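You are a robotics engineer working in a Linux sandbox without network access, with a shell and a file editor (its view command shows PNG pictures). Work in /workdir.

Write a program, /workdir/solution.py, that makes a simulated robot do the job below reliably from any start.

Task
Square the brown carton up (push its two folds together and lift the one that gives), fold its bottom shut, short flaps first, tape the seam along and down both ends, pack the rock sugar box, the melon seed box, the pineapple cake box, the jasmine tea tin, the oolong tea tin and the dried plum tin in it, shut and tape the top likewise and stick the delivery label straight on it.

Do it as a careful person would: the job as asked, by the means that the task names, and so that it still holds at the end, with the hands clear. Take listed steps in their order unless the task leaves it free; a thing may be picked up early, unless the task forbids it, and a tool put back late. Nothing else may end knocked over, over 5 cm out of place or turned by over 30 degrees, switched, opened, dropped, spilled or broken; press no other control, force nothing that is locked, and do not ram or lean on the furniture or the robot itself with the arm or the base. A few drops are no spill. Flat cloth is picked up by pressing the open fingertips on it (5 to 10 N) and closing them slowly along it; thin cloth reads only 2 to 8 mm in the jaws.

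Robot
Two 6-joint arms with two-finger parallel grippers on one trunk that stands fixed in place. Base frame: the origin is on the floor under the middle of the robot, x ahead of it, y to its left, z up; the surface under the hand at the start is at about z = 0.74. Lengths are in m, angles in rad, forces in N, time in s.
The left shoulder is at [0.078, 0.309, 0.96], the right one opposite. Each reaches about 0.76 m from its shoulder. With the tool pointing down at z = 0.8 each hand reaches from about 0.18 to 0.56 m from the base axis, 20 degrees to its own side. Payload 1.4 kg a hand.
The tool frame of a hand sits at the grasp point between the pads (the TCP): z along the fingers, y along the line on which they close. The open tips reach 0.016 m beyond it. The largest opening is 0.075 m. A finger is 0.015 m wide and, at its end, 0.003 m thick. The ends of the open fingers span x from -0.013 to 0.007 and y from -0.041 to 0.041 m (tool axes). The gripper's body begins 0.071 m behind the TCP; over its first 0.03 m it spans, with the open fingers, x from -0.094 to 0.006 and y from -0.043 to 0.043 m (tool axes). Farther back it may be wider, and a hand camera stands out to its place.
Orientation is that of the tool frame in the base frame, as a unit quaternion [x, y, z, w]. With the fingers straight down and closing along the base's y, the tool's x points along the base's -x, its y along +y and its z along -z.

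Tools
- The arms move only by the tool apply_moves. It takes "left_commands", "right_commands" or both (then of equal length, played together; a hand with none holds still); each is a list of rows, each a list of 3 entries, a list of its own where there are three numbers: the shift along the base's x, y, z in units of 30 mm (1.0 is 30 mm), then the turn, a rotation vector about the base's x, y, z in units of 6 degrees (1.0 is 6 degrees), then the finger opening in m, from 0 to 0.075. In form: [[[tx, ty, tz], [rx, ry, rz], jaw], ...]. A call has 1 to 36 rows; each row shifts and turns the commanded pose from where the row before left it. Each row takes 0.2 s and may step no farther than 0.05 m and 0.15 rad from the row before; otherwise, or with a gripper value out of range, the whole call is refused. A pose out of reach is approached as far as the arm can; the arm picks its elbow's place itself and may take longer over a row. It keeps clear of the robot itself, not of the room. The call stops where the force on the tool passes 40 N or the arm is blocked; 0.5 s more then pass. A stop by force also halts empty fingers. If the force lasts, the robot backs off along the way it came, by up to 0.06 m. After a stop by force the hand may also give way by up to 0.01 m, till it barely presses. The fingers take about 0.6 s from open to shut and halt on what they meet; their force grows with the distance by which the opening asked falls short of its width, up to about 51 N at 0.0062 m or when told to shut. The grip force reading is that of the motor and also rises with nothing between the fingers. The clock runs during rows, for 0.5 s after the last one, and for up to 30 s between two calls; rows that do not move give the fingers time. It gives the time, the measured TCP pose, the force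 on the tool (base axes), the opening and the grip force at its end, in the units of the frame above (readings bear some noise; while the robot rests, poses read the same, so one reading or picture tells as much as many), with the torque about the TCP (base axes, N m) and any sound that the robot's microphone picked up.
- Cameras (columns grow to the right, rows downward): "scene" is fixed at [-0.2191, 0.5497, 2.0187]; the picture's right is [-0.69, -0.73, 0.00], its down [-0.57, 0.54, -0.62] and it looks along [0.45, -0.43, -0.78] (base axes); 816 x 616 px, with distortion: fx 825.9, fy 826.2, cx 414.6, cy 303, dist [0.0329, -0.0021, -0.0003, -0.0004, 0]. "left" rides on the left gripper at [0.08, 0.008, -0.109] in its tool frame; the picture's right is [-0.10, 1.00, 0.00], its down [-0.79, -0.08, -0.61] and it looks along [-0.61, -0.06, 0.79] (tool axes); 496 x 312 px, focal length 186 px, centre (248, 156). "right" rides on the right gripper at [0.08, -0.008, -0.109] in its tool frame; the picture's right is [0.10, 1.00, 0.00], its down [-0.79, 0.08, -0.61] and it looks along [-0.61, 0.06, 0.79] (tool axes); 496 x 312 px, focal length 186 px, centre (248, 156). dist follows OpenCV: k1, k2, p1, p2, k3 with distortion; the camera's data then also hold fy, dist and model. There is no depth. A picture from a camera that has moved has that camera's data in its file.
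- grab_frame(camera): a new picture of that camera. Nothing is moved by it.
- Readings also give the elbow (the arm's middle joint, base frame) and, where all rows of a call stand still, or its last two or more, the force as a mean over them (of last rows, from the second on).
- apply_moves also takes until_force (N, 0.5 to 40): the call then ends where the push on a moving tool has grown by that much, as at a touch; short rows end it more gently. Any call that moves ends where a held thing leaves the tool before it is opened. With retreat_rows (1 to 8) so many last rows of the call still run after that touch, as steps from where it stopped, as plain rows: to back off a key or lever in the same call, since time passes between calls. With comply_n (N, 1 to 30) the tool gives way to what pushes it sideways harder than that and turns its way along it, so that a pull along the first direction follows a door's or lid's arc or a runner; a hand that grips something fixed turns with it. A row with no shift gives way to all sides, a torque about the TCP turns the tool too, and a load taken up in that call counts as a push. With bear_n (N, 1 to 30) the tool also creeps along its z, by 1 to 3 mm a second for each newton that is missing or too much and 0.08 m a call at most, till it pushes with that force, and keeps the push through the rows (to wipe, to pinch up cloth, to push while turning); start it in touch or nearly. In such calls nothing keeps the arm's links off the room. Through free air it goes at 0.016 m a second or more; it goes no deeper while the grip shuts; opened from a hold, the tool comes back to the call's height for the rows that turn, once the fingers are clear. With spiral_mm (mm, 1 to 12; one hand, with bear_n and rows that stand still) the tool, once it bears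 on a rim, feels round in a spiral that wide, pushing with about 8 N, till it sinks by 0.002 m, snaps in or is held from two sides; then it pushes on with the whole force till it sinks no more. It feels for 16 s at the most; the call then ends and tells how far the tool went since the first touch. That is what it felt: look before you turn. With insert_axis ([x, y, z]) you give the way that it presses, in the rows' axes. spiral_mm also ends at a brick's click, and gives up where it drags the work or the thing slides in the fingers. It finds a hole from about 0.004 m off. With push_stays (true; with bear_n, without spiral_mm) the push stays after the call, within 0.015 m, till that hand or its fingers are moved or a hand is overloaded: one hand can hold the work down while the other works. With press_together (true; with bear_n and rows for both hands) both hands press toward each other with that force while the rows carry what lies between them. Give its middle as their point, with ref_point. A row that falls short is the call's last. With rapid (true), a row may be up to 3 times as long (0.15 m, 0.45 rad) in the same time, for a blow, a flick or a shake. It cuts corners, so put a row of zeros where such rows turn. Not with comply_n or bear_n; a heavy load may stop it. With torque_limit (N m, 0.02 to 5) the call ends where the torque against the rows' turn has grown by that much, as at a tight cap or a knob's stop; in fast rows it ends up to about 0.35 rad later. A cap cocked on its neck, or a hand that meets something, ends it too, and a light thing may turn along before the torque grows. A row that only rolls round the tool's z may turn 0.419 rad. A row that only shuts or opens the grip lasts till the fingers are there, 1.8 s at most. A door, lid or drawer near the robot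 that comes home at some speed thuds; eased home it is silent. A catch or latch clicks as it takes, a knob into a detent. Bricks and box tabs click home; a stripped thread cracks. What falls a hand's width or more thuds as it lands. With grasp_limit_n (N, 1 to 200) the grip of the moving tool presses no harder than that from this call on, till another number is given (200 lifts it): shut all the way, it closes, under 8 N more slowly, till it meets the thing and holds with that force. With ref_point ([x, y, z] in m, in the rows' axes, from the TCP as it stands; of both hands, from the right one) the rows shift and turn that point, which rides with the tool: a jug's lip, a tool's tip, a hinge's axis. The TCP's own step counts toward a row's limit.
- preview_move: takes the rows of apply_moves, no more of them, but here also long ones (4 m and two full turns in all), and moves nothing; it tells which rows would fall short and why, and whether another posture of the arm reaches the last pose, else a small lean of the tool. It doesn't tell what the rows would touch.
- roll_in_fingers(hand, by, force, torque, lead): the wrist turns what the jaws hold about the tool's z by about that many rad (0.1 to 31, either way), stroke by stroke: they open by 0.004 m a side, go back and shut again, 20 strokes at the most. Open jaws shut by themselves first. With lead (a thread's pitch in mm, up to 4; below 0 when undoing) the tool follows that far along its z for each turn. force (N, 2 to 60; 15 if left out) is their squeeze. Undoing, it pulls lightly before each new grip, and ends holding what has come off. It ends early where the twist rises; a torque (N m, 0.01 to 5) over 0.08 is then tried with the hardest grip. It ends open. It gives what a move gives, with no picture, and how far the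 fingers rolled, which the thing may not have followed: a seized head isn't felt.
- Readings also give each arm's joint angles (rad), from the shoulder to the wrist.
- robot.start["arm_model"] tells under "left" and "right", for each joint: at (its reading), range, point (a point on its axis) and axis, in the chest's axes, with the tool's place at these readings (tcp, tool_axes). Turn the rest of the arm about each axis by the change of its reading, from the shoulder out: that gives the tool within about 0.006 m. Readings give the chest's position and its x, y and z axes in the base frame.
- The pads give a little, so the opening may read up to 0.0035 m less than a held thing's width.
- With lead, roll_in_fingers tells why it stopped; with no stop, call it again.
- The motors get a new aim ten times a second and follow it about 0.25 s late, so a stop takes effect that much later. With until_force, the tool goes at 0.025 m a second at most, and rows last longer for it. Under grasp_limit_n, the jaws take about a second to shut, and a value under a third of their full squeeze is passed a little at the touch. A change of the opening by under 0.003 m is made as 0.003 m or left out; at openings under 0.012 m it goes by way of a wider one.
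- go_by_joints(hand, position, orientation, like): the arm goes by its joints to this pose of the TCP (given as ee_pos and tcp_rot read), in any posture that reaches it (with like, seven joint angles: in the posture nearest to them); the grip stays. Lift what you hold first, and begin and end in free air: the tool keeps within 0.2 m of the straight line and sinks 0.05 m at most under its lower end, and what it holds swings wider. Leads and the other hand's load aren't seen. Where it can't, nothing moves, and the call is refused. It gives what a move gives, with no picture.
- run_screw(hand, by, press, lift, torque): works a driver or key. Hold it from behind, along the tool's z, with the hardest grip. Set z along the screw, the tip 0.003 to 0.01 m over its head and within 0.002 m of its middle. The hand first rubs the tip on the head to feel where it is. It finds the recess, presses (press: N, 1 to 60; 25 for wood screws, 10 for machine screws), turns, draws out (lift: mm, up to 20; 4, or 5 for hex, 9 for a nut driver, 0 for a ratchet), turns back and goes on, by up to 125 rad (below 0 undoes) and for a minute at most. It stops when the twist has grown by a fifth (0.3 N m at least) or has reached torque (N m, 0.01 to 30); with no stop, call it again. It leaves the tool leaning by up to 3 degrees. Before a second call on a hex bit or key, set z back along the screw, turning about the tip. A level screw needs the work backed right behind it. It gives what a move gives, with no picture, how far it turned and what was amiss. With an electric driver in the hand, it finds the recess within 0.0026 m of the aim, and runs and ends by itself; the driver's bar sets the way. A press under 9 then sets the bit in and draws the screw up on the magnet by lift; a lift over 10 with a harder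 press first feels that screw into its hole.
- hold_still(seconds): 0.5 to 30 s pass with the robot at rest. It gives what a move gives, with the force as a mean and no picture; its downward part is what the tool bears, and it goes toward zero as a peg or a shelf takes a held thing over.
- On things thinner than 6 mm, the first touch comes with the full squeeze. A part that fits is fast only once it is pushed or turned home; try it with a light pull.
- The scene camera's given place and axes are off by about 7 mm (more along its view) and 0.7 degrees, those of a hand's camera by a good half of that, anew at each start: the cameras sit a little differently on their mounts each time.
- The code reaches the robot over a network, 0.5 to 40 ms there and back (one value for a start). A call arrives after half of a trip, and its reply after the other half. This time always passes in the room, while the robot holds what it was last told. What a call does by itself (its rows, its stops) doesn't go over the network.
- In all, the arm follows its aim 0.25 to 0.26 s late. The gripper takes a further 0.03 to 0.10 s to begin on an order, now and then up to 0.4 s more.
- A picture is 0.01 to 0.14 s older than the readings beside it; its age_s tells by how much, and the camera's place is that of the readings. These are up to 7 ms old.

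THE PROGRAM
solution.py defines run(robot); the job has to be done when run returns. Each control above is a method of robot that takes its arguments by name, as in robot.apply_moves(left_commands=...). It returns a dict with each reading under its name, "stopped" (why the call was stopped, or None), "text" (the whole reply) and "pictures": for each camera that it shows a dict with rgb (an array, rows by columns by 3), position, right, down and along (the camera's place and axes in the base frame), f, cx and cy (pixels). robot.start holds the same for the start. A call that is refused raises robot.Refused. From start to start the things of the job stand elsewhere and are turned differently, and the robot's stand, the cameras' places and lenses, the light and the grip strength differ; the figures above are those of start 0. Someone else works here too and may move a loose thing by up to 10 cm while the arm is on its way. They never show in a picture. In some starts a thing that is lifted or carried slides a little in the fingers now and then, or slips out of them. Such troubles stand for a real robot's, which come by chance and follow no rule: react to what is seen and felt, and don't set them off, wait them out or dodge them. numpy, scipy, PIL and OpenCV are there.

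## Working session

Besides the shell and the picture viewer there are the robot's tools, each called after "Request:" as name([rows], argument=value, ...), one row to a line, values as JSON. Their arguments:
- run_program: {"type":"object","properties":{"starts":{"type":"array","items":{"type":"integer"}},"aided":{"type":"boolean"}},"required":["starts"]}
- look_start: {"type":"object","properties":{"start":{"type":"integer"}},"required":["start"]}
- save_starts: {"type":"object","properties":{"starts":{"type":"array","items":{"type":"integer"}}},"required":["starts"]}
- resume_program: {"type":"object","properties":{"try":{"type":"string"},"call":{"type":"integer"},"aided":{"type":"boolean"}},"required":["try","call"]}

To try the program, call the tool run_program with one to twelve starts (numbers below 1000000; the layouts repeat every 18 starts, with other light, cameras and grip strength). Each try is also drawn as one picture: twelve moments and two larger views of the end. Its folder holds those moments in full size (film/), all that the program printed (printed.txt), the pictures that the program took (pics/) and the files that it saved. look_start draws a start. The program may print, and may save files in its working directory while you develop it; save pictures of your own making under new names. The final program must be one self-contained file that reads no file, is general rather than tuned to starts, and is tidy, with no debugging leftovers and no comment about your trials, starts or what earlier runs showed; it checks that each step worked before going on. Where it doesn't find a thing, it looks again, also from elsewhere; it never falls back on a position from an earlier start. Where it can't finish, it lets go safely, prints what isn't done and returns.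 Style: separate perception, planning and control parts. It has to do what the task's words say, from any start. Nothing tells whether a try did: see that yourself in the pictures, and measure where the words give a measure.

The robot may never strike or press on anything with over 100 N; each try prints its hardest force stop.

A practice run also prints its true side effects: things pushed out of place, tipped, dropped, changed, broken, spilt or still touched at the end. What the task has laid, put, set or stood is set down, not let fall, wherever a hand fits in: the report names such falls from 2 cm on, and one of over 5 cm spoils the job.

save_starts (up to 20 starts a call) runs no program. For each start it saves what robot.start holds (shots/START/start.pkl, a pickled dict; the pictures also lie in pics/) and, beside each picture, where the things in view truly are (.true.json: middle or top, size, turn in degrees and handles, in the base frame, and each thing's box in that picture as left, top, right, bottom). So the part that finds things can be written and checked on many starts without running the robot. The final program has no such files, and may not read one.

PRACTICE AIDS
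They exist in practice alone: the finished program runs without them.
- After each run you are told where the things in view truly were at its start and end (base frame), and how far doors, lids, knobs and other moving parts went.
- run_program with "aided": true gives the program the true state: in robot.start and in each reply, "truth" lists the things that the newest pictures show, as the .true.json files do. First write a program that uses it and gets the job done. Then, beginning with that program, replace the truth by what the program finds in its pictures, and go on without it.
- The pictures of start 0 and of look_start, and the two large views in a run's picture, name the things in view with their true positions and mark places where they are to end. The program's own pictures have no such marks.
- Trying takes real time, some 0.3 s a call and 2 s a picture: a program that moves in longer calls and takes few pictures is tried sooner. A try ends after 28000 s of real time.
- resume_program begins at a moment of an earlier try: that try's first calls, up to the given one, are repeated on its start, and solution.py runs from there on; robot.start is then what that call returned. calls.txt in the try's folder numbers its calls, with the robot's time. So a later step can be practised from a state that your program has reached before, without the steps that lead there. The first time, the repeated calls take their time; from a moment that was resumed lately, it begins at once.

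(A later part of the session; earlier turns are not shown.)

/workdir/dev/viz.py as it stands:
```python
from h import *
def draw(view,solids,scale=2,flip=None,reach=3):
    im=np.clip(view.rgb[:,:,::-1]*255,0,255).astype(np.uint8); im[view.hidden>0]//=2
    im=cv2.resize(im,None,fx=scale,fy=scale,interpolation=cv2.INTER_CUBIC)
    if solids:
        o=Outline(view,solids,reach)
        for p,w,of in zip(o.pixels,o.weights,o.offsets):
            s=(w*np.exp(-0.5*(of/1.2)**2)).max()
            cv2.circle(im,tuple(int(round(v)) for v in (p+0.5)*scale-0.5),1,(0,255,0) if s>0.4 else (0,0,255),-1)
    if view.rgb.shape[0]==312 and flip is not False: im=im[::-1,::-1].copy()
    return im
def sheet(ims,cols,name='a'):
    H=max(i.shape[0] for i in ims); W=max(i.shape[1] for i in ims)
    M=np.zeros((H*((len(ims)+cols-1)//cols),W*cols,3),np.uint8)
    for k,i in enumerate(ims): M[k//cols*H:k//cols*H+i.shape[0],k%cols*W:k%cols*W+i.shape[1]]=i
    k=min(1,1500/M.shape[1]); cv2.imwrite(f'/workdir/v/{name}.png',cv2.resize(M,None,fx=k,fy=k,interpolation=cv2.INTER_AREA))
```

Request:
resume_program(try="096_start47", call=132, aided=true)

```text
start 47: the program ran to its end; ended at 544 s after 123 calls; force stops 0; side effects: tea carton back bottom is still touched; tp gun is still touched; picture: runs/097_start47/film.png
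truly, at the start (base frame, m): brown carton middle [0.386, -0.183, 0.742], turned -104.0 degrees; rock sugar box middle [0.285, 0.217, 0.758], turned 1.0 degrees; brown carton inside top [0.343, -0.172, 0.818], turned -104.0 degrees; melon seed box middle [0.474, 0.027, 0.759], turned 14.0 degrees; pineapple cake box middle [0.512, 0.194, 0.755], turned -158.0 degrees; jasmine tea tin middle [0.353, 0.089, 0.76], turned 28.0 degrees; oolong tea tin middle [0.66, 0.014, 0.76], turned -2.0 degrees; dried plum tin middle [0.558, 0.087, 0.757], turned -28.0 degrees; delivery label middle [0.579, -0.09, 0.815], turned -90.0 degrees; brown carton left wall middle [0.395, -0.149, 0.748], turned to 2.0 degrees (shut 90.0, open 0.0); brown carton left bottom flap middle [0.312, -0.128, 0.748], turned to 0.0 degrees (shut 90.0, open 0.0); brown carton front bottom flap middle [0.3, -0.161, 0.742], turned to 0.0 degrees (shut 90.0, open 0.0); brown carton left top flap middle [0.477, -0.169, 0.748], turned to 0.0 degrees (shut 90.0, open 0.0); brown carton front top flap middle [0.472, -0.204, 0.742], turned to 0.0 degrees (shut 90.0, open 0.0); brown carton back wall middle [0.35, -0.328, 0.751], turned to 178.0 degrees (shut 90.0, open 0.0); brown carton back bottom flap middle [0.264, -0.307, 0.751], turned to 0.0 degrees (shut 90.0, open 0.0)
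truly, at the end (base frame, m): brown carton middle [0.367, -0.226, 0.866], turned -44.0 degrees; rock sugar box middle [0.285, 0.217, 0.758], turned 1.0 degrees; melon seed box middle [0.474, 0.027, 0.759], turned 14.0 degrees; pineapple cake box middle [0.512, 0.194, 0.755], turned -158.0 degrees; jasmine tea tin middle [0.353, 0.089, 0.76], turned 28.0 degrees; oolong tea tin middle [0.66, 0.014, 0.76], turned -2.0 degrees; dried plum tin middle [0.558, 0.087, 0.757], turned -28.0 degrees; delivery label middle [0.579, -0.09, 0.815], turned -90.0 degrees; brown carton back bottom flap middle [0.448, -0.144, 0.917], turned to 90.3 degrees (shut 90.0, open 0.0); red tape gun middle [0.332, -0.072, 1.069], turned -43.0 degrees; brown carton back wall middle [0.474, -0.116, 0.866], turned to 90.4 degrees (shut 90.0, open 0.0); brown carton left bottom flap middle [0.367, -0.12, 0.91], turned to 95.0 degrees (shut 90.0, open 0.0); brown carton front bottom flap middle [0.393, -0.199, 0.917], turned to 90.2 degrees (shut 90.0, open 0.0); brown carton left wall middle [0.34, -0.093, 0.866], turned to 89.6 degrees (shut 90.0, open 0.0); brown carton right bottom flap middle [0.473, -0.222, 0.913], turned to 90.0 degrees (shut 90.0, open 0.0); brown carton right wall middle [0.501, -0.249, 0.866], turned to 89.6 degrees (shut 90.0, open 0.0)
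truly, parts that move: brown carton left wall turns from 90 (shut) to 0 (open) degrees: 2 at the start, 2 to 135 on the way, 89.6 at the end; brown carton left bottom flap turns from 90 (shut) to 0 (open) degrees: 0 at the start, 0 to 158.3 on the way, 95 at the end; brown carton front bottom flap turns from 90 (shut) to 0 (open) degrees: 0 at the start, -0.3 to 90.3 on the way, 90.2 at the end; brown carton left top flap turns from 90 (shut) to 0 (open) degrees: 0 at the start, 0 to 0 on the way, 0 at the end; brown carton front top flap turns from 90 (shut) to 0 (open) degrees: 0 at the start, -1.7 to 0.7 on the way, 0.5 at the end; brown carton back wall turns from 90 (shut) to 0 (open) degrees: 178 at the start, 45 to 178 on the way, 90.4 at the end; brown carton back bottom flap turns from 90 (shut) to 0 (open) degrees: 0 at the start, -1.6 to 90.3 on the way, 90.3 at the end; brown carton back top flap turns from 90 (shut) to 0 (open) degrees: 0 at the start, 0 to 3 on the way, 0.6 at the end
0 -49]80 e[ 8 -2 -4]-2 F[6 0 0] 
8 L[50 0 6] e[-1 2 -3] F[ -2 0 -11] R[-124 0 -31]80 e[ 9 -1 -10]-2 F[6 0 0] : rip
9 L[50 0 6] e[-1 1 -3] F[ -3 0 -12] R[-124 0 -13]80 e[ 9 -1 -9]-2 F[5 0 1] : rip
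10 L[50 0 6] e[-1 1 -3] F[ -1 1 -10] R[-124 0 4]80 e[61 -8 9]-11 F[ 0 -1 -1] : rip
11 L[50 0 6] e[ 1 1 -5] F[ 1 0 -13] R[-124 0 4]80 e[23 0 3]-4 F[-1 0 0] 
12 R[-124 0 27]85 e[-2 1 -3]0 F[0 0 1] 
13 R[-100 0 24]90 e[ 0 0 -1]0 F[ 2 -1 -2] 
14 R[-100 0 12]85 e[ 6 -3 -8]2 F[ 0 0 -7] 
15 R[-75 0 12]80 e[11 -4 -8]3 F[ 2 -1 -7] : rip
16 R[-50 0 12]80 e[10 -4 -9]2 F[ 1 0 -6] : rip
17 L[50 0 8] e[-1 1 -3] F[-1 1 0] 
18 L[80 0 51] e[ 0 1 -2] F[2 0 0] 
19 L[20 64 48] e[1 1 0] F[-2 2 1] 
20 L[20 64 8] e[-3 1 -2] F[ 1 -1 0] 
21 L[20 64 8] e[ 0 2 -4] F[ 1 -1 -7] 
22 R[-25 0 12]75 e[ 8 -4 -9]2 F[ 0 0 -7] : rip
23 R[ 0 0 12]75 e[ 6 -3 -8]1 F[ 1 -1 -6] : rip
24 R[25 0 12]75 e[ 5 -3 -8]1 F[ 0 0 -6] : rip
    [ 366 -227  866] y-44 t90 sh90 B 95 90 90 90 T 0 -0 0 1 ('gun e', [-6, 4, -5], 90)
25 R[50 0 12]75 e[ 4 -2 -8]1 F[ 0 -2 -6] : rip
26 R[75 0 12]75 e[ 2 -2 -8]1 F[ 1 -1 -7] : rip
27 R[100 0 12]60 e[ 7 -4 -8]1 F[ 1 1 -5] : rip
28 R[108 0 15]43 e[ 1 -2 -6]0 F[-1 -1 -1] 
    [ 366 -227  866] y-44 t90 sh90 B 95 90 90 90 T 0 -0 0 1 ('gun e', [-7, -2, -8], 89)
29 R[150 0 19]30 e[-2 -1 -4]0 F[2 1 0] 
30 R[148 0 -11]30 e[ 2 1 -3]0 F[-1 1 -1] 
31 L[20 64 8] e[ 1 0 -2] F[-3 1 1] 
32 L[20 64 28] e[1 1 1] F[-1 1 1] 
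33 L[30 38 29] e[ 0 4 -5] F[3 0 0] 
34 L[30 38 8] e[1 0 1] F[0 0 0] 
35 L[30 38 8] e[ 4 2 -6] F[ -2 -1 -12] 
36 L[30 38 8] e[ 4 2 -6] F[ 0 0 -12] R[124 0 -9]30 e[-6 -2 2]-2 F[-2 0 -1] 
37 L[30 38 8] e[ 5 1 -6] F[ 1 -1 -12] R[124 0 -9]30 e[-29 -15 13]-6 F[-1 0 0] 
38 L[30 38 8] e[ 5 1 -6] F[ -1 0 -11] R[124 0 -27]30 e[-38 -21 30]-9 F[ 0 0 -4] : rip
    [ 366 -227  866] y-44 t90 sh90 B 95 90 90 90 T 0 -0 0 1 ('gun e', [-8, 1, -8], 88)
39 L[30 38 8] e[ 5 1 -6] F[ 0 0 -12] R[124 0 -45]30 e[-44 -20 46]-12 F[ 0 0 -7] 
40 L[30 38 8] e[ 5 1 -6] F[ 1 0 -11] R[124 0 -61]30 e[-47 -19 60]-14 F[ 0 0 -10] 
41 R[124 0 -61]44 e[-59 -14 59]-14 F[ 0 0 -10] : rip
42 R[124 0 -61]50 e[-63 -8 59]-13 F[ -2 1 -11] 
    [ 366 -226  866] y-44 t90 sh90 B 95 90 90 90 T 0 -0 0 1 ('gun e', [-8, 3, -7], 92)
43 R[124 0 -61]55 e[-59 1 59]-12 F[ -3 2 -12] 
44 R[124 0 -61]60 e[-50 16 61]-10 F[ -4 4 -10] 
   at leg 12 of 15 [ 367 -226  866] y-44 t90 sh90 B 95 90 90 90 T 0 -0 0 1 [ 16. -14.  48.] 0.0219
TROUBLE in exp the right hand is not where it should be | perform:2433 < manoeuvre:2447 call 255 recovered at []
```

```bash
cd /workdir; wc -l src/*.py; ls dev
```

```text
   125 src/a_geometry.py
   192 src/b_arm.py
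   266 src/c_things.py
   290 src/d_vision.py
   305 src/d_wfind.py
   198 src/e_travel.py
   143 src/f0_plan.py
   218 src/f1_carton.py
    97 src/f2_flaps.py
   125 src/f3_tape.py
   139 src/f5_goods.py
    68 src/f6_label.py
   201 src/g_control.py
   215 src/h_work.py
   134 src/i_setup.py
    98 src/j_pack.py
    92 src/k_job.py
  2906 total
__pycache__
build.py
cal.py
cal2.py
cal3.py
drv.py
dry.py
dryall.py
e1.py
ed.py
full.py
go.sh
h.py
k0.py
k1.py
lay.py
layouts.py
lib.py
mont.py
off.py
sv.py
t1.py
t10.py
t11.py
t2.py
t3.py
t4.py
t5.py
t6.py
t7.py
t8.py
t9.py
tp.py
viz.py
```

```bash
cd /workdir; cat src/f3_tape.py; cat dev/tp.py
```

```text
# ======================================================================================
# Planning: the tape gun
# ======================================================================================

GUN_WEIGHT, GUN_BALANCE = 4.3, vec(0.03, 0.005, 0)
GUN_BALLS = np.array([[*(GUN_ROLL + 0.026 * heading(a)), 0.03] for a in range(0, 360, 60)]
                     + [[u, -0.0185, 0, 0.016] for u in (-0.14, -0.115, -0.09)]
                     + [[0.105, -0.02, 0, 0.029], [0.128, -0.037, 0, 0.026]])
ROLLER_RADIUS, HANDLE_WIDTH = 0.011, (0.015, 0.026)


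@dataclass
class GunGrip:
    """How the right hand holds the gun: the pose of the tool in the gun's frame."""
    p: np.ndarray
    R: np.ndarray

    def load(self):
        return Load(GUN_WEIGHT, (GUN_BALANCE - self.p) @ self.R,
                    np.column_stack([(GUN_BALLS[:, :3] - self.p) @ self.R, GUN_BALLS[:, 3]]))

    def waypoint(self, p, R, **details):
        """The hand's waypoint for a pose of the gun."""
        return Waypoint(p + R @ self.p, R @ self.R, **details)

    def gun_pose(self, p, R):
        return p - R @ self.R.T @ self.p, R @ self.R.T

    def rolling(self, roller, onward, rise, force=NONE):
        """Waypoint for the roller's place, the level way that it goes and the handle's angle above that way."""
        head, side = -cos(rise) * onward - sin(rise) * Z, np.cross(Z, onward)
        R = np.column_stack([head, np.cross(side, head), side])
        return self.waypoint(roller - R @ GUN_ROLLER, R, force=force, point=roller)


# For taping, the hand's camera has to be on the side of the gun's head.
TAPING_GRIP = GunGrip(vec(-0.046, -0.0185, -0.008), aim(180, 100))


def taking_gun(gun):
    """Ways to grip the gun for taping; the jaws may turn it a little as they shut."""
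    for spin in (0, 6, 12):
        grasp = TAPING_GRIP.waypoint(*gun.pose(), jaw=0.06)
        after = replace(gun, yaw=gun.yaw + spin, place=at_height(grasp.p + turn(Z, spin) @ (gun.place - grasp.p), TABLE))
        grasp = riding(grasp, gun, after)
        yield [reach(RIGHT, grasp.shifted(0.085 * Z)), move(RIGHT, grasp.shifted(0.012 * Z), exact=True),
               move(RIGHT, grasp, speed=0.03, exact=True),
               move(RIGHT, replace(grasp, jaw=0), rows=5, width=HANDLE_WIDTH, after=after)]


def nudging_gun(gun, goal):
    """Ways to slide the gun over the table by its handle. To get farther out, the hand leans over."""
    way = between(gun, goal)
    for lean, (pitch, hold) in itertools.product((0, 15), ((60, -0.058), (46, -0.055), (75, -0.085))):
        grasp = GunGrip(vec(hold, GUN_HANDLE[1], 0), turn(X, -lean) @ aim(0, pitch)).waypoint(*gun.pose(), jaw=0.05)
        end = riding(grasp, gun, goal)
        yield [reach(RIGHT, grasp.shifted(0.08 * Z)), move(RIGHT, grasp, exact=True),
               move(RIGHT, replace(grasp, jaw=0), rows=4, width=HANDLE_WIDTH),
               move(RIGHT, *(replace(riding(grasp, gun, g), jaw=0, force=Z) for g in way), speed=0.05, rows=2, exact=True,
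                    after=goal, swept=blocks_of(way[1:])),
               release(RIGHT, end), move(RIGHT, end.shifted(0.08 * Z))]


def gun_staging(planner, gun):
    """The nearest place of the gun in which it can be gripped for taping."""
    places = [replace(gun, place=gun.place + vec(x, y, 0), yaw=gun.yaw + spin) for spin in range(0, 91, 10)
              for x in np.arange(-0.12, 0.07, 0.03) for y in np.arange(-0.06, 0.1, 0.03)]
    places.sort(key=lambda place: norm(place.place - gun.place) + 0.002 * (place.yaw - gun.yaw))
    for enough in (0.4, 0.15):
        for place in places:
            if planner.choose(taking_gun(place), place, enough)[0] and (place is places[0] or (
                    planner.table.room_at(place.place)[0] > 0.06 and planner.choose(nudging_gun(gun, place), gun, enough)[0])):
                return gun if place is places[0] else place
    raise Trouble('no way to take the tape gun')


def taping(carton, grip):
    """Ways to tape the seam from right to left, in three parts: up the right end, along the top and down the left end.

    The left hand holds the flaps shut and steadies the carton; each part ends with the tape still whole.
    """
    top, onward = carton.top() + 0.0008 * Z, -carton.along
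    end = HALF_LENGTH + BOARD / 2 + ROLLER_RADIUS
    shut = carton.with_flaps(**SHUT)

    def roller(x, z, rise, forward=0.0, down=0.0):
        return grip.rolling(top + x * onward + z * Z, onward, rise, forward * onward - down * Z)

    for steady, swing, low in itertools.product((GRIPPING_PITCH, 40), (50, 35), (30, 38)):
        def flaps(z, push, jaw=0.05, against=0.0):
            pitch = GRIPPING_PITCH - np.interp(z, [0.02, 0.09], [0, 18])
            return fingertip(top + 0.05 * onward + z * Z, aim(carton.yaw, pitch), -push * Z - against * onward, jaw)

        def edge(push, up=0.0):
            return pressing(top + 0.064 * carton.across + 0.02 * onward + up * Z, aim(carton.yaw - swing, 42), push)

        def brace(push, up=0.0, against=0.0):
            spot = pressing(top + 0.038 * carton.across + 0.03 * onward + up * Z, aim(carton.yaw - swing, steady - 200 * up), push)
            return replace(spot, force=spot.force + against * onward)

        firm = steady == GRIPPING_PITCH
        closing = [flaps(0.005, 0), flaps(0.005, 6)] if carton.is_shut() else [
            flaps(0.035, 3, 0.065, 0.4), flaps(0.02, 8, 0.05, 1)]
        yield [
            reach(RIGHT, roller(-end - 0.035, 0.03, 100)), move(RIGHT, roller(-end - 0.02, -0.05, 100), exact=True),
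            reach(LEFT, flaps(0.09, 0, OPEN)),
            move(LEFT, flaps(0.047, 0, OPEN), *closing, flaps(0.005, 12), rows=4, slack=0.018, after=shut),
            both(*({LEFT: flaps(0.005, 12, 0.05, max(0, push - 2.5)), RIGHT: roller(-end, z, 100, push)} for z, push in (
                (-0.05, 0), (-0.05, 6), (-0.05, 6), (-0.032, 6), (-0.014, 6), (0.003, 6), (0.003, 1))), rows=4, sound='rip'),
            move(RIGHT, roller(-end, 0.026, 95), roller(-0.1, 0.023, 90), roller(-0.1, ROLLER_RADIUS, 85, 0, 7),
                 *(roller(x, ROLLER_RADIUS, 80, 1, 7) for x in (-0.075, -0.05)), rows=4, sound='rip'),
            move(LEFT, flaps(0.007, 0), flaps(0.05, 0).shifted(0.03 * onward), rows=3),
            move(LEFT, edge(0, 0.04), edge(0), edge(7), rows=4),
            move(RIGHT, *(roller(x, ROLLER_RADIUS, 75, 1, 7) for x in (-0.025, 0, 0.025, 0.05, 0.075)),
                 roller(0.1, ROLLER_RADIUS, 60, 1, 7), rows=4, sound='rip'),
            move(RIGHT, roller(0.108, 0.014, 43, 0, 1), roller(end + 0.026, 0.018, low), roller(end + 0.024, -0.012, low),
                 rows=4),
            move(LEFT, edge(0), edge(0, 0.02), brace(0, 0.02), brace(0), brace(12), rows=3),
            both(*({LEFT: brace(12, 0, (1 + 1.5 * firm) * push / 5), RIGHT: roller(end, z, low, -push * (1 + 0.25 * firm))}
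                   for z, push in ((-0.01, 2), (-0.01, 4.6), (-0.028, 4.6), (-0.046, 4.6), (-0.062, 4.6))), rows=4, sound='rip'),
            move(RIGHT, *(roller(end, -0.062, rise, -4) for rise in (44, 50, 55, 60)), rows=4),
            both({LEFT: brace(12), RIGHT: roller(end + 0.025, -0.055, 52)}, rows=4),
            move(LEFT, brace(0), brace(0, 0.04).shifted(0.025 * carton.across), rows=3)]


"""taping experiments"""
from drv import *
import viz
def prep(w,a):
    w.fold_long_flaps()
    planner = w.planner('carton', 'gun'); planner.loads = {LEFT: None, RIGHT: TAPING_GRIP.load()}
    w.make_room(lambda c: [(taping(c, TAPING_GRIP), c)], TAPING_PLACE, -46, 18, 0.45, planner)
def cc(c,p): return np.round(np.array([-(p-c.top())@c.along,(p-c.top())@c.across,(p-c.top())[2]])*1e3).astype(int)
def rol(p,R): g,G=TAPING_GRIP.gun_pose(p,R); return g+G@GUN_ROLLER,round(np.degrees(np.arctan2(-G[2,0],1e-9+np.hypot(*G[:2,0]))))
def trace(w,pics=()):
    a=w.arms; follow=a.follow; n=[0]; w.shots=[]
    def f(speed=0.1,rows=1,**chains):
        for ws in zip(*chains.values()):
            k=len(a.sounds); follow(speed,rows,**{h:[x] for h,x in zip(chains,ws)}); c=w.carton; s=''
            for h,x in zip(chains,ws):
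                if h==RIGHT: (p,r),(p0,r0)=rol(*a.pose(h)),rol(x.p,x.R); s+=f' R{cc(c,p0)}{r0} e{cc(c,p)-cc(c,p0)}{r-r0}'
                else: s+=f' L{cc(c,x.p+x.R@TIP)} e{cc(c,a.tip(h))-cc(c,x.p+x.R@TIP)}'
                F=a.force(h); s+=f' F{np.round([-F@c.along,F@c.across,F[2]]).astype(int)}'
            print(n[0],' '.join(s.split()),''.join(x.split('heard')[1][:12] for x in a.sounds[k:]))
            if n[0] in pics: w.shots.append(w.eyes.look(SCENE)); print('   ',tstate(w),gun_err(w))
            n[0]+=1
    a.follow=f
def gun_err(w):
    t=w.arms.robot.T['red tape gun']; g,G=TAPING_GRIP.gun_pose(*w.arms.pose(RIGHT)); return 'gun e',np.round((t['centre']-g)@G*1e3).astype(int).tolist(),t['tilt']
def sheet(w,size=0.22):
    ims=[]
    for v in w.shots:
        c=v.project(w.carton.top()[None])[0].astype(int); im=(np.clip(v.rgb,0,1)*255).astype(np.uint8); im=np.pad(im,((200,200),(200,200),(0,0)))
        ims.append(cv2.resize(im[c[1]+200-125:c[1]+200+125,c[0]+200-125:c[0]+200+125],(500,500)))
    while len(ims)%3: ims.append(0*ims[0])
    cv2.imwrite('sheet.png',np.vstack([np.hstack(ims[i:i+3]) for i in range(0,len(ims),3)])[:,:,::-1])
    del w.shots
def tape_once(pics):
    def exp(w,a):
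        w.gun=w.take_gun(); w.eyes.look(SCENE); print(gun_err(w)); trace(w,pics)
        try: w.manoeuvre(taping(w.carton, TAPING_GRIP), 'tape the seam')
        finally: sheet(w); del a.follow
    return exp
```

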